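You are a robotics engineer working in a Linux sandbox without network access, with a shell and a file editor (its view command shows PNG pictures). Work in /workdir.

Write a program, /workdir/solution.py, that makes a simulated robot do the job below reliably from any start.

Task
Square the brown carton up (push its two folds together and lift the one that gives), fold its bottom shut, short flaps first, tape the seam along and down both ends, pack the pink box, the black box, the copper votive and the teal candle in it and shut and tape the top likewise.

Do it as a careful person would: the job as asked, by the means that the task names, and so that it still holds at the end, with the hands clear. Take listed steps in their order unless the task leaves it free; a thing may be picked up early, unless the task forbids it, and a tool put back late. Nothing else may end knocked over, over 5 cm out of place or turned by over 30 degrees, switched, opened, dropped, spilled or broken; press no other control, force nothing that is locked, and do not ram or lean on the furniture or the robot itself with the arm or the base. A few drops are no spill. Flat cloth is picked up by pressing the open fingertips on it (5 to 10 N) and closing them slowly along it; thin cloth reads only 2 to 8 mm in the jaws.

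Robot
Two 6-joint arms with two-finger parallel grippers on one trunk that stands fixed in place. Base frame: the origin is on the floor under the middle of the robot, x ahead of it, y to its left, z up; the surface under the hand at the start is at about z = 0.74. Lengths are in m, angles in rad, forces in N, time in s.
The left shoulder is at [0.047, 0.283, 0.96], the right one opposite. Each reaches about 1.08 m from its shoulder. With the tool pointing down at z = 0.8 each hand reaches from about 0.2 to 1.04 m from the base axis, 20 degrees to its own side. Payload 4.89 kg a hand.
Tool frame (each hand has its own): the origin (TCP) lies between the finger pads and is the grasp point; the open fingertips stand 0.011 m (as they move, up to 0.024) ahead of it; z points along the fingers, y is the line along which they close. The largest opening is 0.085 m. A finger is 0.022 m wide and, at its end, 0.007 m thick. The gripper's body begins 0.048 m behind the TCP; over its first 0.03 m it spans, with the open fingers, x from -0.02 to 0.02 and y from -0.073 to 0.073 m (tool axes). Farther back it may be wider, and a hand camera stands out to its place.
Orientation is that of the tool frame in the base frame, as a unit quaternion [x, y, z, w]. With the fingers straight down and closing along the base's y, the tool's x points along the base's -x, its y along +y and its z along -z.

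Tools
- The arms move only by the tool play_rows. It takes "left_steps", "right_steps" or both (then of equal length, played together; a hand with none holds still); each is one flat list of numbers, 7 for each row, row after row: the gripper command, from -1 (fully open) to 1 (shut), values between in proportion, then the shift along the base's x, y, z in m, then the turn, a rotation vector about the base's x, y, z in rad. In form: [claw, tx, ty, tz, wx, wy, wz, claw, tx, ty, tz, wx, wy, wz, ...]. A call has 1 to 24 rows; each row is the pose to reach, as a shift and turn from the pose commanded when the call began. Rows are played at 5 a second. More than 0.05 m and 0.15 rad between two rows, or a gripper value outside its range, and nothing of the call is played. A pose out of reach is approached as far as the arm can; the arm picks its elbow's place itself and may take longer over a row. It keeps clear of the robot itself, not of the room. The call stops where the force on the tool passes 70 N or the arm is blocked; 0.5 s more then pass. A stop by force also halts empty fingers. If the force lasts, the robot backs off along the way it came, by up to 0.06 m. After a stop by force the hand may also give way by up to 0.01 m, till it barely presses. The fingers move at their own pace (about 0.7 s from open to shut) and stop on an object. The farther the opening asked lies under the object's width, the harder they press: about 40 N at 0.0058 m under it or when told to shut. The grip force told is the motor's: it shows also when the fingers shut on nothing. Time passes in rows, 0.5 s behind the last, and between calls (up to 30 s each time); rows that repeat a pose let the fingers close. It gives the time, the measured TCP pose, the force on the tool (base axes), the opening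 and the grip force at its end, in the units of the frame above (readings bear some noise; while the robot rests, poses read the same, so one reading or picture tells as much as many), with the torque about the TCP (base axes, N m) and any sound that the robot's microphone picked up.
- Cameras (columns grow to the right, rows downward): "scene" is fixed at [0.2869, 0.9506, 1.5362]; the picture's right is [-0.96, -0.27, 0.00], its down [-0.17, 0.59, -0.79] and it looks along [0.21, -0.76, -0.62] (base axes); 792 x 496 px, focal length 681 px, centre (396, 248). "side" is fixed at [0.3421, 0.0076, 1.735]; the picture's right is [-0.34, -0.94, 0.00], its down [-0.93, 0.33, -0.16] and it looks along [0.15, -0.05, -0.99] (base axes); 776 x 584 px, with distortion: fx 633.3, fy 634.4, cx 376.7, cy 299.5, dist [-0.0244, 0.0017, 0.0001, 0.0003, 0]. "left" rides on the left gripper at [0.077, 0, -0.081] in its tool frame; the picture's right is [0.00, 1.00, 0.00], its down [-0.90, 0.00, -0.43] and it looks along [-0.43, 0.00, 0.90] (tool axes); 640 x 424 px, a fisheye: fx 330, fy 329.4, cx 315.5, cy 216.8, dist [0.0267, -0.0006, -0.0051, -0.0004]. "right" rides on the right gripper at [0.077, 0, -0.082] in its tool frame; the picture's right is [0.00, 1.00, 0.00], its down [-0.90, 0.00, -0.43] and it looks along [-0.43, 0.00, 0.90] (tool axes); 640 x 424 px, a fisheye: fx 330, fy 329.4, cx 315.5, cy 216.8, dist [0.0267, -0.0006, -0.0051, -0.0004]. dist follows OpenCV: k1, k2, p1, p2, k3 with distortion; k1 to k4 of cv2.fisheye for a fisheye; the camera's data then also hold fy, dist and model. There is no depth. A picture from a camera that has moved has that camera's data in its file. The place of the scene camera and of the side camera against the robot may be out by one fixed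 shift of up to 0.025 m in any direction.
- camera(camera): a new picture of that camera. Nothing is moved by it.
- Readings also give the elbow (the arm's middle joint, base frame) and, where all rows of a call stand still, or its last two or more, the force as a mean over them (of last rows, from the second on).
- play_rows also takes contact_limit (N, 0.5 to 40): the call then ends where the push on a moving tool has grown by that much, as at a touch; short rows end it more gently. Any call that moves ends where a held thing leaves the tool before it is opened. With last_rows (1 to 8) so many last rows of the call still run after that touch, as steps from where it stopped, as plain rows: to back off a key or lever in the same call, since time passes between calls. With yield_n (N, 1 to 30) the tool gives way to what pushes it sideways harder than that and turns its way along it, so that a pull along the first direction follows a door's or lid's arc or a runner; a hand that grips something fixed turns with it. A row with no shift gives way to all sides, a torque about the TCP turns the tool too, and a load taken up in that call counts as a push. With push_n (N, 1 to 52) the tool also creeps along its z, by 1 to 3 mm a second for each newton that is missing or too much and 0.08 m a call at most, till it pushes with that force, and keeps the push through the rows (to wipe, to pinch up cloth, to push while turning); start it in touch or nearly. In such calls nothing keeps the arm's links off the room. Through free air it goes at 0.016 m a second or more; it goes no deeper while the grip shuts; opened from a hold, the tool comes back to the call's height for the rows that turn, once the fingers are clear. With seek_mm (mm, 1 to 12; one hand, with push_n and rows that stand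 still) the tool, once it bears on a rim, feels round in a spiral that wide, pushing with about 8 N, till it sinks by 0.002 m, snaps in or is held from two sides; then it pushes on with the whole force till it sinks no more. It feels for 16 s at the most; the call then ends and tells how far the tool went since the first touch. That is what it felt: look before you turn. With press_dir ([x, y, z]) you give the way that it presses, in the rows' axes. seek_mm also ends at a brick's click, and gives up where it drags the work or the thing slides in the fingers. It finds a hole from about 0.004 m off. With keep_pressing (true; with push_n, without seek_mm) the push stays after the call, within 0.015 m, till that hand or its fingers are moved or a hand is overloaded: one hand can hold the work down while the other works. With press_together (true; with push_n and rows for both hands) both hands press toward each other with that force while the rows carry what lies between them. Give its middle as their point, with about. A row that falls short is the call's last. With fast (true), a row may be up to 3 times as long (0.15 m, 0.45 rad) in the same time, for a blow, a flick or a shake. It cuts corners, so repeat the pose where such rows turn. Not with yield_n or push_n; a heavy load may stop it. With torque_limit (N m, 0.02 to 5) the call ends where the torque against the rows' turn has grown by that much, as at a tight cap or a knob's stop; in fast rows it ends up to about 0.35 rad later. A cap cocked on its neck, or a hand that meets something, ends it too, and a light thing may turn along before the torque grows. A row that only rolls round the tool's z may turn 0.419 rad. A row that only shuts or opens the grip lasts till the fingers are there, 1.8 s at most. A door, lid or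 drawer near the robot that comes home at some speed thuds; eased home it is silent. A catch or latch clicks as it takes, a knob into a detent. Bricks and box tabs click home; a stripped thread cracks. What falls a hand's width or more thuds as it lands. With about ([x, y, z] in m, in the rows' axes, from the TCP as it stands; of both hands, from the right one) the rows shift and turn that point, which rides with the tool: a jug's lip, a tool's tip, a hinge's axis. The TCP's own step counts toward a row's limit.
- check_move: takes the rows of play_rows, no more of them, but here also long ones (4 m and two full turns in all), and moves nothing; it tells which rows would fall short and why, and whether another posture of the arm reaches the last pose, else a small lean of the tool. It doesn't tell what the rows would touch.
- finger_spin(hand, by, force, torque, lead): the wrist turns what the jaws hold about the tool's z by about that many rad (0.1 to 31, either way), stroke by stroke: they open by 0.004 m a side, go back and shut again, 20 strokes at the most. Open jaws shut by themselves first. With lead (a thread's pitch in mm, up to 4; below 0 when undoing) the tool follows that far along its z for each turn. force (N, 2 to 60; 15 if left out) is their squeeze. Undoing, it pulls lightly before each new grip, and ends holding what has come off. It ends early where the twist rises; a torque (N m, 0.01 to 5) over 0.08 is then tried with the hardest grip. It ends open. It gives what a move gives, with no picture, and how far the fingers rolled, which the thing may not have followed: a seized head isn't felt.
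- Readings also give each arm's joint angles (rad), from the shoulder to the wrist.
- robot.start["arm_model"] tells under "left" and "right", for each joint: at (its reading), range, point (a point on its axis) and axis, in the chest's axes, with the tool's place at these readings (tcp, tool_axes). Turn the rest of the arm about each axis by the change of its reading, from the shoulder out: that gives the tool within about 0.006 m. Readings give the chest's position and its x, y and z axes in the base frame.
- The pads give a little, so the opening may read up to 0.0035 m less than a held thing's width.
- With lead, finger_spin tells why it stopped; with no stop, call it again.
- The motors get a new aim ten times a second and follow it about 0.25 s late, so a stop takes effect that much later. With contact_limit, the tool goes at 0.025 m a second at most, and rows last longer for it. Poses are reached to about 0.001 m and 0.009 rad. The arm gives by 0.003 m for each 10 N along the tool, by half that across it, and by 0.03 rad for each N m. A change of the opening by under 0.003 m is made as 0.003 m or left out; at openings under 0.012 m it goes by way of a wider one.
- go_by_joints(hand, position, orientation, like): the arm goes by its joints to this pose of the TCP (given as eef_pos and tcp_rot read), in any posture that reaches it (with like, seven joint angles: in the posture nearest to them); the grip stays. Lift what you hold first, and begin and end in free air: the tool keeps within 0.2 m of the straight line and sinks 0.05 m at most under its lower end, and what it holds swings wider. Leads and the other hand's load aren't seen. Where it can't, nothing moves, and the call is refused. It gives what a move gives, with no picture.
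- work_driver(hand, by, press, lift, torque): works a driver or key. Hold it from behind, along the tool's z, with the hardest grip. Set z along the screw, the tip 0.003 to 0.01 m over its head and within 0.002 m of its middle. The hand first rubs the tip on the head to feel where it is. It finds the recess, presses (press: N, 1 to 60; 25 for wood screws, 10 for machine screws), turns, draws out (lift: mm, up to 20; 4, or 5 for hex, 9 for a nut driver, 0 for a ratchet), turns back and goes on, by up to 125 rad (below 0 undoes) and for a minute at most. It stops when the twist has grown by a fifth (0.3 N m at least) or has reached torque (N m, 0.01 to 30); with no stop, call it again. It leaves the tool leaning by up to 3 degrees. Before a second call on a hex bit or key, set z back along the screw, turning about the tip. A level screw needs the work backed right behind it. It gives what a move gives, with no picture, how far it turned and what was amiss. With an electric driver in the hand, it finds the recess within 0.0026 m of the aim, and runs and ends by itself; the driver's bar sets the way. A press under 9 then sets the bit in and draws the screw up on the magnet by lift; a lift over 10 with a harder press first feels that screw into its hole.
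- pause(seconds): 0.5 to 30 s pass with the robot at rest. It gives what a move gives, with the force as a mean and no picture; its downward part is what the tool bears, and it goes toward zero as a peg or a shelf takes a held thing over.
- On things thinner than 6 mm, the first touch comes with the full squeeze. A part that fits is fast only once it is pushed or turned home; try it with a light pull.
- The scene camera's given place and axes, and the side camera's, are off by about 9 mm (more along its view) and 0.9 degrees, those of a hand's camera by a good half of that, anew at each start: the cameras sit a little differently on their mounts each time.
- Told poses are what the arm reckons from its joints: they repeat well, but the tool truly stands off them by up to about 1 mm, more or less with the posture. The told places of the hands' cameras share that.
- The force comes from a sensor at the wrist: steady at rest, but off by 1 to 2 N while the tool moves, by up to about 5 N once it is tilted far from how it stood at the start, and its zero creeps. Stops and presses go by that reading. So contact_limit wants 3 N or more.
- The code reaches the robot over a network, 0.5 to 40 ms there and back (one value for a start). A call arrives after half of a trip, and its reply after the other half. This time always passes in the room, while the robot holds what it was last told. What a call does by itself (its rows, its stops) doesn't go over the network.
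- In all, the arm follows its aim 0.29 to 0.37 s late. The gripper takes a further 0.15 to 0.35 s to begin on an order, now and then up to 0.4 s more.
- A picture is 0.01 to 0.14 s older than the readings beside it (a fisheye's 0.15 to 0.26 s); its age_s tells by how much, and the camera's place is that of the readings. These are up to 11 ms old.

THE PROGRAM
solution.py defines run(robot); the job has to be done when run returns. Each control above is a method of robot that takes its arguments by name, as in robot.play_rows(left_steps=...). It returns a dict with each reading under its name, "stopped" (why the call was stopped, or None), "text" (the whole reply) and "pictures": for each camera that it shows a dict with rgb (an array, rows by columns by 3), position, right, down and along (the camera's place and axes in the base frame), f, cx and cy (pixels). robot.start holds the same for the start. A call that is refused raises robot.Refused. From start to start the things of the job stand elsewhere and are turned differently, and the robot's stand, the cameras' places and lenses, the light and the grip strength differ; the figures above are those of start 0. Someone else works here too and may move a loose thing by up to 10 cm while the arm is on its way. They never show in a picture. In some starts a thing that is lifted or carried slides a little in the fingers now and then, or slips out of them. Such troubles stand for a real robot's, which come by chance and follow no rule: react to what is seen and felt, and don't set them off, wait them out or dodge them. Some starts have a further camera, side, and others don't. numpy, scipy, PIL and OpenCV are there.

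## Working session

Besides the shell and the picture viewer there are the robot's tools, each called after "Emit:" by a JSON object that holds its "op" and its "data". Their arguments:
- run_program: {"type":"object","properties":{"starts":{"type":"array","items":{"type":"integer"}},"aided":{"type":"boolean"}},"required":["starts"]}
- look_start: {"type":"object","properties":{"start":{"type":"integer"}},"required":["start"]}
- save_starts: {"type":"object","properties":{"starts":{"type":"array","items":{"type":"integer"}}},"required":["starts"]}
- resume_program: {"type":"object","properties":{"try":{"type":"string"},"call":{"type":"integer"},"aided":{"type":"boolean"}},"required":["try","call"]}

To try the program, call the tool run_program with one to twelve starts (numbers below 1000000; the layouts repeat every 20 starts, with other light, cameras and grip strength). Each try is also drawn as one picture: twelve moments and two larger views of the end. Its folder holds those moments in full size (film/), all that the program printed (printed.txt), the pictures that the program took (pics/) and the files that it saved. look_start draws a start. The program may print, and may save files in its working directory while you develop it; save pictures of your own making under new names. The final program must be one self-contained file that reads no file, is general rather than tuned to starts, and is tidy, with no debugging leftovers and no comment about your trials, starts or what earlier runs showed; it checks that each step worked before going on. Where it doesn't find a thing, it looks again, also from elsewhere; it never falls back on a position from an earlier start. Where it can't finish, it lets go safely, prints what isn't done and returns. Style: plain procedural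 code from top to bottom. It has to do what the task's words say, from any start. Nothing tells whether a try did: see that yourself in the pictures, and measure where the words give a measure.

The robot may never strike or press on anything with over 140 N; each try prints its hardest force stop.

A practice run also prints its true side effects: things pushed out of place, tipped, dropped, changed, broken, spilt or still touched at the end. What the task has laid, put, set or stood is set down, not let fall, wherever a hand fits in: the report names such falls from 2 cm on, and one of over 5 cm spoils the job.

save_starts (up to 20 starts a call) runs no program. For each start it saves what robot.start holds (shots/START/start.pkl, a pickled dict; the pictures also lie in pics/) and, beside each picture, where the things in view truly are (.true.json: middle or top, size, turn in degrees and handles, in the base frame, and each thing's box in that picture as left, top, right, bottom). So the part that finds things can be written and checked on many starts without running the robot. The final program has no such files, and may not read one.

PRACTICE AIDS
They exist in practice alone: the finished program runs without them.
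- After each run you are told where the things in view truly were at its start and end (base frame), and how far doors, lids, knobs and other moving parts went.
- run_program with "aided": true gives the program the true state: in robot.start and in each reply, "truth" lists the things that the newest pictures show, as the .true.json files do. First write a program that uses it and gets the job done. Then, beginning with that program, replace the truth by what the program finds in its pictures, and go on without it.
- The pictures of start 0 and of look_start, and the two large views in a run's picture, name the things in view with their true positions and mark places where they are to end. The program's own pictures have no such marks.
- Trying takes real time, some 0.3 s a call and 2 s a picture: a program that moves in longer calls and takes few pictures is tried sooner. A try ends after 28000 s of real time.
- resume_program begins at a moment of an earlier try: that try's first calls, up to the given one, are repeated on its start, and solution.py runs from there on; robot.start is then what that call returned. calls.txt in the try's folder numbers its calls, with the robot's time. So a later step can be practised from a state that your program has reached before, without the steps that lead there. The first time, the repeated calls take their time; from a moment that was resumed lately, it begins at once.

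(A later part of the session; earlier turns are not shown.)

```bash
cd /workdir && grep "RAMP\|NEAR\|PITCH\|gun off\|WALL" runs/050_start112/log.txt | cut -c1-260; cat e_z.py; wc -l src/*.py
```

```text
 265.9 gun off [ 6. -1. -7.] twist -8.2 lean -0.8 [-0.29, 0.36, -0.03]
 274.7 gun off [ 3. -1. -1.] twist 1.3 lean -0.6 [-0.13, -0.04, -0.16]
 297.7 NEAR, TOP -0.107 0.014
 346.9 RAMP -50 [0.789 2.784 3.023 3.825 3.546 3.914 5.075]
 359.8 RAMP -58 [-0.053  2.136  4.645  3.431  3.657  5.044  4.038]
 372.6 RAMP -66 [-0.111  3.103  5.651  6.4    6.755  6.897  6.702]
 386.9 PITCH -46
 388.3 PITCH -43
 389.7 PITCH -40
 391.2 PITCH -37
 392.6 PITCH -34
 395.0 gun off [ 9. -1. -0.] twist 0.0 lean -1.2 [0.04, -0.25, 0.01]
 418.8 WALL -1 0.182 4
 426.0 WALL 1 0.182 5


def walls(hinge, ends=(-1, 1), hand='right'):
    F = W['things']['carton']
    for e in ends:
        best = None
        for back, aside, high in itertools.product((0.1, 0.13, 0.07), (0, -0.05, 0.05, -0.1, 0.1), (0.08, 0.12, 0.16, 0.2)):
            eye, tg = apply(F, (e * (LONG + back), aside, hinge + high)), apply(F, (e * LONG, 0, hinge - 0.03))
            for turn_ in (0, 60, -60):
                T = viewpoint(hand, eye, tg, turn(Z, turn_)[:3, :3] @ unit((tg - eye) * (1, 1, 0)))
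                q = {h: solve_joints(h, T if h == hand else W['aim'][h]) for h in HANDS}
                fr = room(q, obstacles(), dict.fromkeys(HANDS, WIDE), only=hand)
                c = (high + 0.03) / back + 5 * abs(aside) + abs(turn_) / 200
                if fr > 0.025 and (best is None or c < best[0]):
                    best = c, T
        if best:
            travel(**{hand: best[1]}, **{hand + '_gap': WIDE})
            trace('WALL', e, hinge, len(DEV['pics']))
            look(hand)

GUN_LEAN = 36


def exp4():
    hinge = BOTTOM_UP
    frame = W['things']['carton']
    ahead = frame[:3, 0]
    fetch_gun()
    look('left')
    bear('right', -Z, 12, W['tare'])
    true_gun(hinge)
    look('left')

    def roll(*points, step=0.006):
        must(move(left=[frame @ taping_pose(hinge, *point) for point in points], step=step, hold=2), 'taping')

    travel(left=frame @ taping_pose(hinge, -0.145, 0.01, 15))
    roll((-0.135, -0.059, 15), step=0.015)
    tare = force('left')
    roll((-0.119, -0.048, 15))
    near = -0.119 + bear('left', ahead, 5.8, tare, 0.016, 800, 0.7)
    roll((near, -0.042 + 0.7 * (near + 0.119), 15))
    roll((near, 0.004, 15), (near - 0.002, 0.012, 12), (near + 0.002, 0.019, 6), (near + 0.012, 0.019, 0), (near + 0.013, 0.013, 0))
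    top = 0.013 - bear('left', -Z, 8, tare, 0.014)
    trace('NEAR, TOP', near, top)
    for x, pitch in ((-0.07, -3), (-0.04, -5), (0.02, -5), (0.06, -20), (0.075, -35), (0.09, -50)):
        roll((x, top, pitch), step=0.008)
        if x == -0.04 and W['grip']['right'] > 0:
            hold_beside_seam(hinge)
        top -= bear('left', -Z, 7.5, tare, 0.004, 2500 + 28 * pitch)
    roll((0.127, top, -50))
    for pitch in (-50, -58, -66):
        roll((0.13, top - 0.016, pitch))
        tare = force('left')
        out = []
        for far in (0.122, 0.119, 0.116, 0.113, 0.110, 0.107, 0.104):
            roll((far, top - 0.016, pitch))
            out.append((force('left') - tare) @ ahead)
        trace('RAMP', pitch, vec(out))
        roll((0.13, top - 0.016, pitch))
    roll((0.13, top - 0.016, -50))
    roll((0.11, top - 0.016, -50))
    for depth in (0.028, 0.04, 0.052, 0.062):
        roll((0.11, top - depth, -50))
    for pitch in (-46, -43, -40, -37, -34):
        roll((0.11, top - 0.062, pitch))
        trace('PITCH', pitch)
        if 'snap' in W['reply']['text']:
            break
    clear_gun()
    look('left')
    withdraw('right')
    return_gun()
    travel(left=AWAY)
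    walls(hinge)
    raise SystemExit


STEPS[4] = ('exp', exp4)
  190 src/p0_base.py
  199 src/p1_arm.py
  110 src/p2_see.py
  244 src/p3_fit.py
  161 src/p4_moves.py
  192 src/p5_find.py
  245 src/p6_plan.py
  526 src/p7_job.py
   40 src/p9_run.py
   79 src/x_dev.py
 1986 total
```

```bash
cd /workdir && cat src/p0_base.py src/p4_moves.py
```

```text
"""Set up a flat carton, tape its bottom, pack four goods in it and tape its top, with two arms."""
import itertools

import cv2
import numpy as np
from scipy.ndimage import uniform_filter
from scipy.optimize import least_squares
from scipy.spatial import ConvexHull
from scipy.spatial.transform import Rotation

X, Y, Z = np.eye(3)
HANDS = ('left', 'right')
SIDE = {'left': 1, 'right': -1}
WIDE = 0.085
TABLE = 0.74

# What the program knows: the last readings, what it has commanded, and where things are.
W = {}


class Stuck(Exception):
    """A step did not work and cannot be made good."""


# ---------------------------------------------------------------- poses

inv = np.linalg.inv
norm = np.linalg.norm


def vec(*values):
    return np.array(values[0] if len(values) == 1 else values, float)


def unit(v):
    return vec(v) / np.maximum(norm(v, axis=-1, keepdims=True), 1e-12)


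def sin(degrees):
    return np.sin(np.radians(degrees))


def cos(degrees):
    return np.cos(np.radians(degrees))


def pose(place, axes=np.eye(3)):
    T = np.eye(4)
    T[:3, :3], T[:3, 3] = axes, place
    return T


def shift(*way):
    return pose(vec(*way))


def up(height):
    return shift(0, 0, height)


def turn(axis, degrees, point=(0, 0, 0)):
    R = Rotation.from_rotvec(unit(axis) * np.radians(degrees)).as_matrix()
    return pose(vec(point) - R @ vec(point), R)


def flat_pose(x, y, yaw):
    """A frame on the table top."""
    return shift(x, y, TABLE) @ turn(Z, yaw)


def heading(T):
    return np.degrees(np.arctan2(T[1, 0], T[0, 0]))


def wrap(degrees, period=360):
    return (degrees + period / 2) % period - period / 2


def apply(T, points):
    return vec(points) @ T[:3, :3].T + T[:3, 3]


def tool(place, z, x):
    z = unit(z)
    x = unit(x - z * (x @ z))
    return pose(place, np.c_[x, np.cross(z, x), z])


def tip_ahead(opening):
    """How far the fingertips stand ahead of the TCP."""
    return np.sqrt(0.057 ** 2 - (opening / 2 - 0.005) ** 2) - 0.0325


def tip(place, z, x, opening=0.0):
    """The tool pose that has the middle between the fingertips at this place."""
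    return tool(vec(place) - unit(z) * tip_ahead(opening), z, x)


def lean(degrees, toward):
    """The way the fingers point when the hand leans over from the vertical."""
    return -Z * cos(degrees) - unit(toward) * sin(degrees)


def between(T0, T1):
    return T1[:3, 3] - T0[:3, 3], Rotation.from_matrix(T1[:3, :3] @ T0[:3, :3].T).as_rotvec()


def blend(T0, T1, share):
    way, spin = between(T0, T1)
    return pose(T0[:3, 3] + share * way, Rotation.from_rotvec(share * spin).as_matrix() @ T0[:3, :3])


# ---------------------------------------------------------------- talking to the robot

def note(reply, settle=()):
    """Keep the readings; for the hands in settle, further moves count from where they truly are."""
    if 'left_eef_pos' in reply:
        W['reply'] = {key: value for key, value in reply.items() if key != 'pictures'}
        for hand in HANDS:
            W['at'][hand] = pose(reply[hand + '_eef_pos'], Rotation.from_quat(reply[hand + '_tcp_rot']).as_matrix())
            if hand in settle:
                W['aim'][hand] = W['at'][hand]


def force(hand):
    return vec(W['reply'][hand + '_contact_force'])


def opening(hand):
    return W['reply'][hand + '_opening']


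def gripping(hand):
    return W['reply'][hand + '_finger_force'] > 3 and opening(hand) > 0.0008


def heard(sound):
    return ' '.join(W['heard']).count(sound)


def play(rows, **options):
    """Play one pose a row for each hand given. Returns why the robot stopped, or None."""
    total = len(next(iter(rows.values())))
    done = 0
    while done < total:
        count = int(np.ceil((total - done) / np.ceil((total - done) / 24)))
        steps = {}
        for hand, poses in rows.items():
            claw = float(np.clip(1 - 2 * W['grip'][hand] / WIDE, -1, 1))
            steps[hand + '_steps'] = [float(value) for T in poses[done:done + count]
                                      for value in (claw, *np.concatenate(between(W['aim'][hand], T)))]
        reply = W['robot'].play_rows(**steps, **options)
        done += count
        W['aim'].update({hand: poses[done - 1] for hand, poses in rows.items()})
        stop = reply['stopped'] or ('out of reach' if 'hand out of reach' in reply['text'] else None)
        note(reply, HANDS if reply['stopped'] else rows if stop else ())
        W['heard'] += [line for line in reply['text'].split('\n') if line.startswith('heard')]
        if stop and 'held thing left' in stop and all(gripping(hand) for hand in W['load'] if hand in stop.split(':')[0]):
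            row = done - count + int(stop.split()[3]) - 1
            return move(**{hand: poses[row:] for hand, poses in rows.items()}, step=0.049, **options)
        if stop:
            return stop
    return None


def move(left=None, right=None, step=0.04, hold=0, **options):
    """Go straight from pose to pose, both hands in step. Returns why the robot stopped, or None."""
    paths = {hand: [path] if np.ndim(path) == 2 else list(path)
             for hand, path in zip(HANDS, (left, right)) if path is not None}
    length = max(map(len, paths.values()))
    paths = {hand: [W['aim'][hand]] + path + path[-1:] * (length - len(path)) for hand, path in paths.items()}
    rows = {hand: [] for hand in paths}
    for i in range(length):
        legs = [between(path[i], path[i + 1]) for path in paths.values()]
        count = int(max(max(norm(way) / step, norm(spin) / 0.145) for way, spin in legs) - 1e-6) + 1
        for hand, path in paths.items():
            rows[hand] += [blend(path[i], path[i + 1], (k + 1) / count) for k in range(count)]
    return play({hand: poses + poses[-1:] * hold for hand, poses in rows.items()}, **options)


def must(stop, doing):
    if stop:
        raise Stuck('%s: %s' % (doing, stop))


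def grip(hold=3, **openings):
    W['grip'].update(openings)
    return move(**{hand: W['aim'][hand] for hand in openings}, hold=hold)


# ---------------------------------------------------------------- the hands' paths, in the carton's own frame
# x runs along the seam, y to the left and z up from the table. A path is a list of (left, right) tool poses.

AWAY = tool((0.5, 0.55, 1.22), -Z, -X)
ROLLER = vec(0.1415, -0.0505, 0)
GUN_LEAN, GUN_SAG = 25, 41
GUN_BALLS = vec([(0.1415, -0.0505, z, 0.016) for z in (-0.015, 0.015)] + [(0.1, -0.03, 0, 0.03), (0.038, 0.009, 0, 0.06)]
                + [(x, -0.018, 0, 0.017) for x in (-0.145, -0.12, -0.095)])
GUN_BALLS[:, 2] += 0.029
SPOTS = {'pink box': (0.036, 0.029, 0.028, 4), 'black box': (-0.036, -0.031, 0.025, 4),
         'copper votive': (0.038, -0.048, 0.026, 10), 'teal candle': (-0.038, 0.046, 0.024, 10)}


def touching(point, normal, z, x, gap=0.0):
    """The pose in which the shut fingertips, or with a gap the one on the normal's side, touch a face at this point."""
    axes = tool(point, z, x)[:3, :3]
    thick = 0.0035 if gap else 0.007
    return tip(point + normal * (0.011 * abs(normal @ axes[:, 0]) + thick * abs(normal @ axes[:, 1])), z, x, gap)


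def on_flap(out, hinge, bend, radius, face=1):
    """A point on the outer (or inner) face of the flap on that side, and the face's normal."""
    half, height = (LONG, hinge - 0.0035) if out[0] else (SHORT, hinge)
    normal = face * (out * cos(bend) + Z * sin(bend))
    return out * (half - radius * sin(bend)) + Z * (height + radius * cos(bend)) + 0.0018 * normal, normal


def slide_pair(height):
    """Both hands, shut, over the flat carton's walls."""
    return [tip((0, side * 0.1, height), lean(10, side * Y), -X) for side in (1, -1)]


def at_fold(side, y, z, tilt):
    return tool((0, y, z), lean(tilt, side * Y), Y) @ shift(side * 0.011, 0, -tip_ahead(0.05))


def squaring_pair(angle, squeeze):
    """Both hands at the flat carton's folds when its short walls stand at this angle, pushed together by so much."""
    left = vec(0.185 - 0.16 * (1 - cos(min(angle, 90))), 0.0033)
    foot = left - (0.21, 0)
    right = foot + 0.16 * vec(-cos(angle), sin(angle))
    inward = squeeze * unit(left - right)
    sink = np.interp(angle, (30, 45), (0, 0.015))
    right += sink * (vec(sin(6), -1) if angle < 84 else vec(cos(angle), -sin(angle)))
    return [at_fold(1, left[0] - inward[0], left[1], np.interp(angle, (45, 100), (6, 30))), at_fold(-1, *(right + inward), 6)]


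def pinch_pair(slant, back=0.0):
    """Both hands on the short bottom flaps of the sleeve, or so far short of them."""
    return [tool((side * LONG, 0, 0.2435), (0, cos(slant), -sin(slant)), Z) @ up(-back) for side in (1, -1)]


def carry_frames(start, end, middle, height):
    """Frames that lift the carton, turn it about its middle with that at this height, and set it down."""
    first, last = start @ shift(middle), end @ shift(middle)
    high = [up(TABLE + height - T[2, 3]) @ T for T in (first, last)]
    return [T @ shift(-vec(middle)) for T in [first] + [blend(*high, k) for k in np.linspace(0, 1, 9)] + [last]]


def upend_frames(lying, standing):
    return carry_frames(lying @ LYING, standing, (0, 0, 0.1315), 0.185)


def short_flaps_path(hinge, splay):
    """Both hands, shut, fold the short flaps against each other."""
    path = [[shift(0, 0.03, 0) @ touching(*on_flap(side * X, hinge, bend, radius), lean(tilt, side * X), Y)
             for side, tilt in ((1, min(30 + 0.3 * bend, 42)), (-1, 30))]
            for bend, radius in ((0, 0.061), (12, 0.061), (25, 0.061), (40, 0.061), (58, 0.056), (76, 0.049), (90, 0.042))]
    outside = [shift(side * (0.012 + FLAP * sin(splay)), 0, 0) @ T for side, T in zip((1, -1), path[0])]
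    return [[up(0.05) @ T for T in outside], outside] + path


def straddle_path(hinge):
    """The open right hand folds the near flap again and comes down on both short flaps."""
    return [shift(0.046, -0.018, 0) @ touching(*on_flap(-X, hinge, bend, 0.061), lean(7, -Y), Y, WIDE) for bend in (15, 30, 45, 60, 75, 94)]


def left_flap_path(hinge, splay):
    path = [shift(-0.045, 0, 0) @ touching(*on_flap(Y, hinge, bend, radius), lean(45, Y), Y)
            for bend, radius in ((0, 0.065), (15, 0.065), (30, 0.065), (45, 0.063), (60, 0.058), (75, 0.052), (90, 0.046))]
    outside = shift(0, 0.012 + FLAP * sin(splay), -0.005) @ path[0]
    return [shift(0, 0.01, 0.045) @ outside, outside] + path


def right_flap_path(hinge, splay):
    """The half-open right hand folds the right flap and comes down on both long flaps."""
    path = [shift(0.06, 0.0335, 0) @ touching(*on_flap(-Y, hinge, bend, 0.0485), lean(20, X), -X, 0.06) for bend in range(0, 91, 15)]
    outside = shift(0, -0.012 - FLAP * sin(splay), 0) @ path[0]
    return [up(0.06) @ outside, outside] + path


def side_hold(hinge):
    return tip((-0.02, -0.062, hinge), lean(42, (-0.35, -1, 0)), vec(-1, 0.35, 0))


def gun_grip(slant):
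    """The left hand on the gun's handle, in the frame of the gun as it lies."""
    return tool((-0.052, -0.018, 0.029), lean(slant, -X), -X)


def taping_pose(hinge, x, z, pitch):
    """The left hand when the gun's roller is at x and so far over the hinges, with the gun pitched head forward."""
    axes = np.c_[(sin(pitch), 0, -cos(pitch)), (-cos(pitch), 0, -sin(pitch)), Y]
    return pose(vec(x, 0, hinge + z) - axes @ (ROLLER + 0.029 * Z), axes) @ gun_grip(GUN_LEAN)


def truing_pose(hinge, gap):
    """The left hand when the side of the gun's head is at this distance from the carton's left wall."""
    return shift(0, SHORT + 0.031 + gap, 0) @ taping_pose(hinge, 0.01, -0.03, -5)


def gun_load(*slants):
    return np.concatenate([carried(inv(gun_grip(slant)), GUN_BALLS) for slant in slants])


def squeeze_pair(frame, point, gap, spread):
    """Both hands' fingertips at this distance from the long walls, either side of a point of the carton."""
    middle = apply(frame, point)
    return [tip(middle + side * (SHORT + 0.0018 + gap) * Y, (0.707 * cos(spread), -side * sin(spread), -0.707 * cos(spread)),
                side * Y * (1 if spread < 40 else -1), 0.06) @ shift(0.011 if spread < 40 else -0.011, 0, 0) for side in (1, -1)]


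# The taped carton's frame as it stands bottom up, lies on its end and stands upright, and where it is squeezed.
TUMBLES = [np.eye(4), shift(-0.093, 0, 0.1088) @ turn(Y, 90), shift(0, 0, 0.186) @ turn(Y, 180)]
SQUEEZED = [(0, 0, 0.13), (0, 0, 0.12)]


def tumble_path(k, start, end, spread, gap):
    """Both hands' poses through the k-th quarter turn, from carton frame start to end, and the carton's frames."""
    frames = carry_frames(start @ TUMBLES[k], end @ TUMBLES[k + 1], (0, 0, 0.093), 0.165)
    grips = [inv(TUMBLES[k]) @ T for T in squeeze_pair(TUMBLES[k], SQUEEZED[k], gap, spread)]
    return [[frame @ T for T in grips] for frame in frames], frames


def splay_path(out):
    """Both hands, shut, bend two opposite top flaps outward."""
    aside = np.cross(Z, out) * (0.02 if out[0] else -0.03)
    path = [[shift(side * aside) @ touching(*on_flap(side * out, UPRIGHT, bend, 0.066, -1), lean(12, side * out), side * out)
             for side in (1, -1)] for bend in (0, -12, -24, -36, -48)]
    inside = [shift(-side * 0.012 * out) @ T for side, T in zip((1, -1), path[0])]
    return [[up(0.045) @ T for T in inside], inside] + path


def good_grip(name):
    """The right hand on a good, in the good's frame; it leans toward its camera, which is on the good's +x side."""
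    _, _, width, height = GOODS[name]
    return tip((0, 0, height - SPOTS[name][2]), lean(SPOTS[name][3], X), X, width)


def packed_pose(name):
    x, y = SPOTS[name][:2]
    return shift(x, y, 0.0075) @ turn(Z, -90 * np.sign(y))


def box_balls(x, y, z0, z1):
    """Small balls over the faces of a box."""
    cells = vec(list(itertools.product(range(5), range(4), range(5))))
    cells = cells[((cells == 0) | (cells == (4, 3, 4))).any(1)]
    return np.c_[cells / (4, 3, 4) * (2 * x, 2 * y, z1 - z0) + (-x, -y, z0), np.full(len(cells), 0.004)]
```

```bash
cd /workdir && cat src/p7_job.py
```

```text
# ---------------------------------------------------------------- feeling the way

NOTHING = np.zeros((0, 4))


def both(frame, path):
    """The left and the right hand's poses along a path of pairs in this frame."""
    return [[frame @ pair[i] for pair in path] for i in (0, 1)]


def nudged(hand, way):
    return shift(way) @ W['aim'][hand]


def bear(hand, way, wanted, tare, most=0.008, stiffness=2500, rise=0):
    """Move a hand along way, rising by that share, till it presses with about the wanted force. Returns how far that was."""
    gone, felt = 0, 0
    for _ in range(7):
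        before, felt = felt, (tare - force(hand)) @ way
        step = np.clip(np.clip((wanted - felt) / stiffness, -0.003, 5 / stiffness), -most - gone, most - gone)
        if abs(wanted - felt) < 0.8 or abs(step) < 0.0003 or 0.7 * wanted < before <= felt < min(before + 0.2, wanted):
            break
        must(move(**{hand: nudged(hand, step * (way + rise * Z))}, hold=2), 'pressing')
        gone += step
    return gone


def withdraw(*hands, height=0.1):
    """Draw hands back along their fingers and up."""
    back = {hand: W['aim'][hand] @ up(-0.04) for hand in hands}
    must(move(**{hand: [T, up(height - 0.04) @ T] for hand, T in back.items()}, step=0.03), 'withdrawing')


def bring(hand, goal, name):
    """Take what a hand holds up to the goal's height and then there. Returns whether the hand still holds it."""
    try:
        rise = goal[2, 3] - W['aim'][hand][2, 3]
        if rise > 0.02 and name in GOODS:
            must(move(**{hand: nudged(hand, rise * Z)}, step=0.025), 'lifting the ' + name)
        if gripping(hand):
            travel(**{'left': AWAY, hand: goal}, but=[name])
    except Stuck:
        if gripping(hand):
            raise
    return gripping(hand)


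# ---------------------------------------------------------------- the goods

def short_of(hand, T):
    return norm(W['at'][hand][:3, 3] - T[:3, 3])


def pick_up(name, odd=False):
    """Lift a good with the right hand. Returns False if the hand has no room for that."""
    width = GOODS[name][2]
    for _ in range(6):
        frame, hold, free = choose_grasp(name, odd)
        trace('grasp', name, frame, hold[:3, 3], free)
        if free < 0.002:
            return False
        before = W['things'][name]
        travel(left=AWAY, right=up(0.09) @ frame @ hold, right_gap=width + 0.014)
        if not still_there(name):
            continue
        now = W['things'][name]
        frame = shift(now[:3, 3] - before[:3, 3]) @ turn(Z, wrap(heading(now) - heading(before), 180), before[:3, 3]) @ frame
        hand = frame @ hold
        move(right=up(0.055) @ hand, hold=1)
        if not move(right=hand, contact_limit=7) or short_of('right', hand) < 0.004:
            grip(right=width - 0.003)
            if gripping('right'):
                lower = good_shape(name)[0] * (1, 1, 0.2)
                W['load']['right'] = carried(inv(hold), np.c_[lower, np.full(len(lower), 0.012)])
                W['held'] = name, frame, hold
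                if not move(right=up(0.12) @ hand, step=0.02, hold=1) and gripping('right'):
                    return True
                del W['load']['right']
        grip(right=width + 0.014)
        must(move(right=up(0.12) @ hand), 'leaving the ' + name)
    raise Stuck('the %s could not be picked up' % name)


def put_down(target=None, height=0.1):
    """Take the held good to that height over the target (or over where it stood) and set it down.

    Returns 'down', 'lost', or 'blocked' if it is still held."""
    name, home, hold = W['held']
    hand = (home if target is None else target) @ hold
    if bring('right', up(height) @ hand, name):
        stop = move(right=up(-0.008) @ hand, contact_limit=5)
        trace('set down', stop, W['at']['right'][2, 3] - hand[2, 3])
        if gripping('right') and short_of('right', hand) > 0.02:
            must(move(right=up(height) @ hand, step=0.02), 'lifting the ' + name)
            return 'blocked'
    there = gripping('right') or short_of('right', hand) < 0.02
    del W['load']['right']
    grip(right=GOODS[name][2] + 0.008)
    back = W['aim']['right'] @ up(-0.04)
    must(move(right=[back, up(max(0, hand[2, 3] + height - back[2, 3])) @ back], step=0.025, hold=2), 'leaving the ' + name)
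    return 'down' if there else 'lost'


def nearest_good(name):
    others = [other for other in GOODS if other != name and other in W['blocks']]
    if not others:
        raise Stuck('no room to grip the ' + name)
    return min(others, key=lambda other: norm(W['things'][other][:3, 3] - W['things'][name][:3, 3]))


def set_aside(name, spot=None):
    """Move a good out of the way, to this spot or to any. Returns False if there is no room for that."""
    for _ in range(4):
        spot = choose_parking(name) if spot is None else spot
        trace('parking', name, spot)
        if spot is None or not pick_up(name, True):
            return False
        result = put_down(spot)
        if result == 'down':
            place_thing(name, spot)
            return True
        if result == 'blocked':
            put_down()
        look_over_goods()
        spot = None
    raise Stuck('the %s could not be put aside' % name)


def clear_station(upending):
    for _ in range(3):
        if all(set_aside(name, spot) for name, spot in plan_clearing(upending)[0]):
            return


def look_over_goods():
    for name in GOODS:
        if name in W['blocks']:
            find_again(name)


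# ---------------------------------------------------------------- squaring the carton up

def make_room():
    """Choose where to work, and move the goods that are in the way there. Returns where to square the carton up."""
    for _ in range(4):
        place, moves = plan_work()
        trace('station', W['station'], W['spread'], 'place', place, [name for name, _ in moves])
        stuck = next((name for name, spot in moves if not set_aside(name, spot)), None)
        if stuck is None:
            return place
        if not set_aside(nearest_good(stuck)):
            break
    raise Stuck('the goods could not be moved out of the way')


def slide_flat(place):
    """Press on the flat carton with both hands and slide it there."""
    travel(*[W['things']['flat'] @ T for T in slide_pair(0.07)], left_gap=0, right_gap=0)
    if not still_there('flat'):
        return False
    flat = W['things']['flat']
    must(move(*both(flat, [slide_pair(0.03)]), hold=2), 'coming down on the carton')
    tares = {hand: force(hand) for hand in HANDS}
    must(move(*both(flat, [slide_pair(0.009)]), step=0.008, hold=2), 'pressing on the carton')
    for hand in HANDS:
        bear(hand, -Z, 7, tares[hand], 0.005)
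    pressing = [inv(flat) @ W['aim'][hand] for hand in HANDS]
    must(move(*[[blend(flat, place, share) @ T for share in np.linspace(0.2, 1, 5)] for T in pressing], step=0.008, hold=1), 'sliding the carton')
    place_thing('flat', place)
    must(move(*both(place, [slide_pair(0.07)]), step=0.02), 'leaving the carton')
    return True


def bend_walls(flat, most):
    """From the flat carton's folds, raise the upper fold and bend the walls over to the angle most."""
    def arc(angles, squeezes):
        return both(flat, [squaring_pair(*at) for at in zip(angles, squeezes)])

    must(move(*arc([2], [-0.005]), step=0.02, hold=2), 'going to the folds')
    tare = force('left')
    must(move(*arc([2], [0.0088]), step=0.003, hold=1), 'pushing the folds together')
    must(move(*arc([5, 8, 11, 14], [0.0088] * 4), step=0.015, hold=2), 'lifting the fold')
    if (force('left') - tare) @ flat[:3, 1] < 10:
        return False
    angles = np.arange(18, 101, 4.1)
    must(move(*arc(angles, np.interp(angles, (14, 30, 45), (0.0088, 0.0007, 0))), step=0.015, hold=1), 'raising the fold')
    away = nudged('left', 0.04 * flat[:3, 1])
    must(move(left=[away, shift(0.08 * flat[:3, 1] + 0.15 * Z) @ away]), 'leaving the fold')
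    angles = np.r_[np.linspace(104, most, 12), most, most, np.linspace(most, 70, 12)]
    must(move(right=arc(angles, 0 * angles)[1], step=0.025), 'bending the walls over')
    return True


def square_up():
    place = make_room()
    for _ in range(7):
        flat = W['things']['flat']
        if norm(flat[:3, 3] - place[:3, 3]) > 0.008 or abs(heading(flat) - heading(place)) > 2.5:
            if not slide_flat(place):
                place = make_room()
                continue
        travel(*[W['things']['flat'] @ up(0.06) @ T for T in squaring_pair(2, -0.005)], left_gap=0.05, right_gap=0.05)
        if not still_there('flat'):
            place = make_room()
            continue
        flat = W['things']['flat']
        if norm(flat[:3, 3] - place[:3, 3]) > 0.008 or abs(heading(flat) - heading(place)) > 2.5:
            continue
        bent = bend_walls(flat, 142)
        if bent:
            place_carton('lying', flat @ SQUARED)
        must(move(**{hand: nudged(hand, 0.01 * SIDE[hand] * flat[:3, 1] + 0.07 * Z) for hand in HANDS}), 'leaving the folds')
        if bent and see_carton('lying'):
            return
        find_again('flat')
    raise Stuck('the carton did not square up')


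# ---------------------------------------------------------------- turning the carton

def carry_carton(path):
    """Both hands take the carton along a path of pairs, or back to its first if they are stopped. Returns whether they got there."""
    W['load'] = dict.fromkeys(HANDS, NOTHING)
    stop = move(*zip(*path[1:-1]), step=0.022) or move(*path[-1], step=0.012, hold=2)
    if stop and 'held thing left' not in stop:
        reached = np.argmin([norm(pair[0] - W['aim']['left']) for pair in path])
        if reached < len(path) - 1:
            move(*zip(*path[reached::-1]), step=0.015)
    W['load'] = {}
    return not stop


def stand_on_end():
    for _ in range(5):
        clear_station(True)
        lying = W['things']['carton']
        slant = best_upending(lying, W['station'], obstacles('carton'))[2]
        frames = upend_frames(lying, up(0.001) @ W['station'])
        travel(*[frames[0] @ T for T in pinch_pair(slant, 0.065)], left_gap=0.03, right_gap=0.03)
        pinch = [frames[0] @ T for T in pinch_pair(slant)]
        if not move(*pinch, contact_limit=8) or max(map(short_of, HANDS, pinch)) < 0.01:
            grip(left=0, right=0)
            grips = [inv(frames[0]) @ W['aim'][hand] for hand in HANDS]
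            if min(map(opening, HANDS)) > 0.0008 and carry_carton([[frame @ T for T in grips] for frame in frames]):
                place_carton('sleeve', W['station'])
        grip(left=0.03, right=0.03)
        must(move(*[W['aim'][hand] @ up(-0.07) for hand in HANDS], step=0.025), 'leaving the flaps')
        state = see_carton('sleeve', 'lying')
        if state == 'sleeve':
            return clear_station(False)
        if state is None:
            break
    raise Stuck('the carton could not be stood on end')


def turn_over():
    states = ('bottom shut', 'on end', 'open')
    k = 0
    for _ in range(6):
        start = W['things']['carton']
        hover, near, tight = (tumble_path(k, start, up(0.001) @ W['station'], W['spread'], gap)[0] for gap in (0.03, 0.012, -0.002))
        travel(*[up(0.06) @ T for T in hover[0]], left_gap=0.06, right_gap=0.06)
        must(move(*near[0], step=0.02, hold=2), 'going to the walls')
        tares = {hand: force(hand) for hand in HANDS}
        must(move(*tight[0], step=0.005, hold=2), 'squeezing the walls')
        squeeze = np.mean([(force(hand) - tares[hand]) @ start[:3, 1] * SIDE[hand] for hand in HANDS])
        trace('squeeze', squeeze)
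        if carry_carton(tight):
            place_carton(states[k + 1], W['station'])
        across = unit(W['aim']['left'][:3, 3] - W['aim']['right'][:3, 3])
        must(move(*[[nudged(hand, SIDE[hand] * out * across + height * Z) for out, height in ((0.01, 0), (0.03, 0), (0.05, 0.08))] for hand in HANDS],
                  step=0.02), 'leaving the walls')
        state = see_carton(*states[k:k + 2])
        if state is None:
            break
        k = states.index(state)
        if k == 2:
            return
    raise Stuck('the carton could not be turned over')


# ---------------------------------------------------------------- shutting and taping

def fold_flaps(hinge):
    """Fold the short flaps, then the long ones; the right hand ends holding all of them down."""
    frame = W['things']['carton']
    splay = max(0, -W['bends'].min())
    short, left, right = short_flaps_path(hinge, splay), left_flap_path(hinge, splay), right_flap_path(hinge, splay)
    straddle = [frame @ T for T in straddle_path(hinge)]
    travel(*[frame @ T for T in short[0]], left_gap=0, right_gap=0)
    must(move(*both(frame, short[1:2]), step=0.025), 'going to the short flaps')
    must(move(*both(frame, short[2:]), step=0.01, hold=2), 'folding the short flaps')
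    must(move(right=[frame @ short[i][1] for i in (-3, -5)], step=0.02), 'leaving the near flap')
    W['grip']['right'] = WIDE
    must(move(right=[up(0.02) @ W['aim']['right'], up(0.02) @ straddle[0], straddle[0]], step=0.02, hold=2), 'opening over the near flap')
    must(move(right=straddle[1:], step=0.01, hold=2), 'holding the short flaps')
    must(move(left=nudged('left', 0.04 * frame[:3, 0] + 0.07 * Z)), 'leaving the far flap')
    travel(left=frame @ left[0])
    must(move(left=frame @ left[1], step=0.025, hold=2), 'going to the left flap')
    tare = force('left')
    must(move(left=[frame @ T for T in left[2:] + [up(-0.006) @ left[-1]]], step=0.01, hold=2), 'folding the left flap')
    must(move(right=nudged('right', 0.11 * Z), step=0.03, hold=2), 'leaving the short flaps')
    bear('left', -Z, 20, tare)
    travel(right=frame @ right[0], right_gap=0.06)
    must(move(right=frame @ right[1], step=0.025, hold=2), 'going to the right flap')
    W['tare'] = force('right')
    must(move(right=[frame @ T for T in right[2:] + [up(-0.006) @ right[-1]]], step=0.01, hold=2), 'folding the right flap')
    must(move(left=nudged('left', 0.05 * frame[:3, 1] + 0.08 * Z), step=0.03, hold=2), 'leaving the left flap')
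    state = 'bottom shut' if hinge == BOTTOM_UP else 'top shut'
    place_carton(state, frame)
    if not see_carton(state, hands=['left']):
        raise Stuck('the flaps are not shut')


def gun_slant(gun):
    """The most slanting hand that reaches the gun's handle."""
    def free(slant):
        poses = [gun_grip(slant), gun_grip(slant) @ up(-0.06), up(0.05) @ gun_grip(slant) @ up(-0.06), up(0.17) @ gun_grip(slant)]
        return least_room(gun[None], [leg(poses, gaps=(0.06, 0))], obstacles('gun'))[0]

    return max(range(GUN_LEAN, -5, -5), key=lambda slant: min(free(slant), 0.01))


def holds_gun():
    return gripping('left') and 0.015 < opening('left') < 0.035


def fetch_gun():
    """Lift the gun. Its handle rises first in a loose grip, so that the head hangs lower than it is to be for taping."""
    for _ in range(6):
        slant = gun_slant(W['things']['gun'])
        trace('gun slant', slant)
        travel(left=up(0.05) @ W['things']['gun'] @ gun_grip(slant) @ up(-0.06), left_gap=0.06)
        if not still_there('gun'):
            continue
        hand = W['things']['gun'] @ gun_grip(slant)
        move(left=hand @ up(-0.045), hold=1)
        if not move(left=hand, contact_limit=7):
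            grip(left=0.0195)
            W['load']['left'] = gun_load(GUN_LEAN, GUN_SAG)
            if holds_gun():
                move(left=up(0.2 * sin(GUN_LEAN + 5 - slant)) @ hand, step=0.01, hold=2)
                grip(left=0)
            if holds_gun() and not move(left=up(0.17) @ hand, step=0.02, hold=1) and holds_gun():
                del W['blocks']['gun']
                return
            del W['load']['left']
        grip(left=0.06)
        withdraw('left')
    raise Stuck('the tape gun could not be picked up')


def return_gun():
    """Lay the gun down where it was taken from; if it slips on the way, find it and see to that."""
    home = W['things']['gun']
    for _ in range(3):
        hand = home @ gun_grip(gun_slant(home))
        W['load']['left'] = gun_load(GUN_LEAN, GUN_SAG)
        lowered = bring('left', up(0.17) @ hand, 'gun') and not move(left=up(0.025) @ hand, step=0.015, hold=2)
        if holds_gun():
            move(left=up(-0.002) @ hand, contact_limit=8)
        del W['load']['left']
        grip(left=0.06)
        withdraw('left')
        place_thing('gun', home)
        if not lowered:
            find_again('gun')
        if same_place(W['things']['gun'], home, 3):
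            return
        fetch_gun()
    raise Stuck('the tape gun could not be put back')


def true_gun(hinge):
    """Push the gun's head against the carton's left wall, which turns it in the fingers to a known lean."""
    frame = W['things']['carton']
    travel(left=frame @ truing_pose(hinge, 0.07))
    must(move(left=frame @ truing_pose(hinge, 0), step=0.01, hold=2), 'truing the tape gun')
    must(move(left=frame @ up(0.06) @ truing_pose(hinge, 0.025), step=0.025), 'leaving the wall')
    W['load']['left'] = gun_load(GUN_LEAN)


def hold_beside_seam(hinge):
    """The right hand gives the seam free and holds the carton down beside it."""
    frame = W['things']['carton']
    W['grip']['right'] = 0.066
    lifted = nudged('right', 0.04 * Z)
    must(move(right=[lifted, shift(-0.11 * frame[:3, 1]) @ lifted]), 'leaving the seam')
    W['grip']['right'] = 0
    must(move(right=up(0.03) @ frame @ side_hold(hinge), hold=2), 'going to the side')
    note(W['reply'], ['right'])
    W['tare'] = force('right')
    must(move(right=up(-0.003) @ frame @ side_hold(hinge), step=0.008, hold=2), 'holding the carton')


def lay_tape(hinge):
    """Roll the tape up the near end, along the seam and down the far end, and cut it.

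    Returns whether the tape was heard to run on each of the three, and to part only at the blade."""
    frame = W['things']['carton']
    ahead = frame[:3, 0]

    def roll(*points, step=0.006):
        must(move(left=[frame @ taping_pose(hinge, *point) for point in points], step=step, hold=2), 'taping')

    def ran(rips):
        whole = heard('rip') >= rips and not heard('snap') and holds_gun()
        trace('tape heard', heard('rip'), heard('snap'), whole)
        W['heard'] = []
        return whole

    travel(left=frame @ taping_pose(hinge, -0.145, 0.01, 15))
    roll((-0.135, -0.059, 15), step=0.015)
    tare = force('left')
    roll((-0.119, -0.048, 15))
    near = -0.119 + bear('left', ahead, 5.8, tare, 0.016, 800, 0.7)
    roll((near, -0.042 + 0.7 * (near + 0.119), 15))
    W['heard'] = []
    roll((near, 0.004, 15), (near - 0.002, 0.012, 12), (near + 0.002, 0.019, 6), (near + 0.012, 0.019, 0), (near + 0.013, 0.013, 0))
    if not ran(1):
        return False
    top = 0.013 - bear('left', -Z, 8, tare, 0.014)
    for x, pitch in ((-0.07, -3), (-0.04, -5), (0.02, -5), (0.06, -20), (0.075, -35), (0.09, -50)):
        roll((x, top, pitch), step=0.008)
        if x == -0.04 and W['grip']['right'] > 0:
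            if not ran(1):
                return False
            hold_beside_seam(hinge)
        if (tare - force('left')) @ ahead > 5:
            return False
        top -= bear('left', -Z, 7.5, tare, 0.004, 2500 + 28 * pitch)
    tare[:2] = force('left')[:2]
    for far in near + np.arange(0.226, 0.25, 0.003):
        roll((far, top, -50))
        if (force('left') - tare)[2] < 2.5:
            break
    if not ran(3):
        return False
    roll((far, top - 0.006, -50))
    far -= bear('left', -ahead, 4.8, tare, 0.006, 800)
    roll((far, top - 0.016, -50))
    far -= bear('left', -ahead, 5.8, tare, 0.004, 800)
    whole = ran(0)
    roll((far, top - 0.064, -50))
    trace('near, top, far', near, top, far, (force('left') - tare) @ ahead)
    whole = whole and heard('rip') > 0
    W['heard'] = []
    for depth, pitch in ((0.064, -42), (0.06, -38), (0.054, -34), (0.046, -29)):
        roll((far, top - depth, pitch))
        if heard('snap'):
            return whole
    return False


def clear_gun():
    """Take the gun's head off the carton, whichever face it is on."""
    frame = W['things']['carton']
    x = apply(inv(frame) @ W['aim']['left'] @ inv(gun_grip(GUN_LEAN)), ROLLER)[0]
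    out = frame[:3, 0] * np.sign(x) * (abs(x) > 0.1)
    must(move(left=[nudged('left', 0.03 * out + 0.01 * Z), nudged('left', 0.045 * out + 0.085 * Z)], step=0.015), 'leaving the tape')


def tape_seam(hinge):
    state = 'bottom shut' if hinge == BOTTOM_UP else 'top shut'
    for _ in range(3):
        fetch_gun()
        bear('right', -Z, 12 if W['grip']['right'] > 0 else 18, W['tare'])
        try:
            true_gun(hinge)
            whole = lay_tape(hinge)
        except Stuck:
            if holds_gun():
                raise
            whole = False
        clear_gun()
        if whole:
            withdraw('right')
        return_gun()
        if whole and see_carton(state, state.replace('shut', 'sprung')) == state:
            return
        if whole or not see_carton(state, hands=['left']):
            break
    raise Stuck('the tape does not hold')


# ---------------------------------------------------------------- packing

def splay_flaps():
    frame = W['things']['carton']
    for out in (X, Y):
        path = splay_path(out)
        travel(*[frame @ T for T in path[0]], left_gap=0, right_gap=0)
        must(move(*both(frame, path[1:2]), step=0.02), 'going between the flaps')
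        must(move(*both(frame, path[2:]), step=0.01, hold=2), 'bending the flaps out')
        must(move(*both(frame, path[4:1:-2] + path[:1]), step=0.02), 'leaving the flaps')
    place_carton('splayed', frame)
    if not see_carton('splayed'):
        raise Stuck('the open carton is not to be found')


def pack(name):
    for _ in range(6):
        if not pick_up(name):
            if not set_aside(name) and not set_aside(nearest_good(name)):
                break
            continue
        result = put_down(W['things']['carton'] @ packed_pose(name), 0.21)
        if result == 'blocked' and see_carton('splayed', hands=['left']):
            result = put_down(W['things']['carton'] @ packed_pose(name), 0.21)
        if result == 'down':
            del W['blocks'][name]
            return
        if result == 'blocked':
            break
        find_again(name)
    raise Stuck('the %s could not be packed' % name)


def pack_goods():
    W['work'] = W['work at the station']
    for name in GOODS:
        pack(name)
    if not see_carton('splayed'):
        raise Stuck('the packed carton is not to be found')
```

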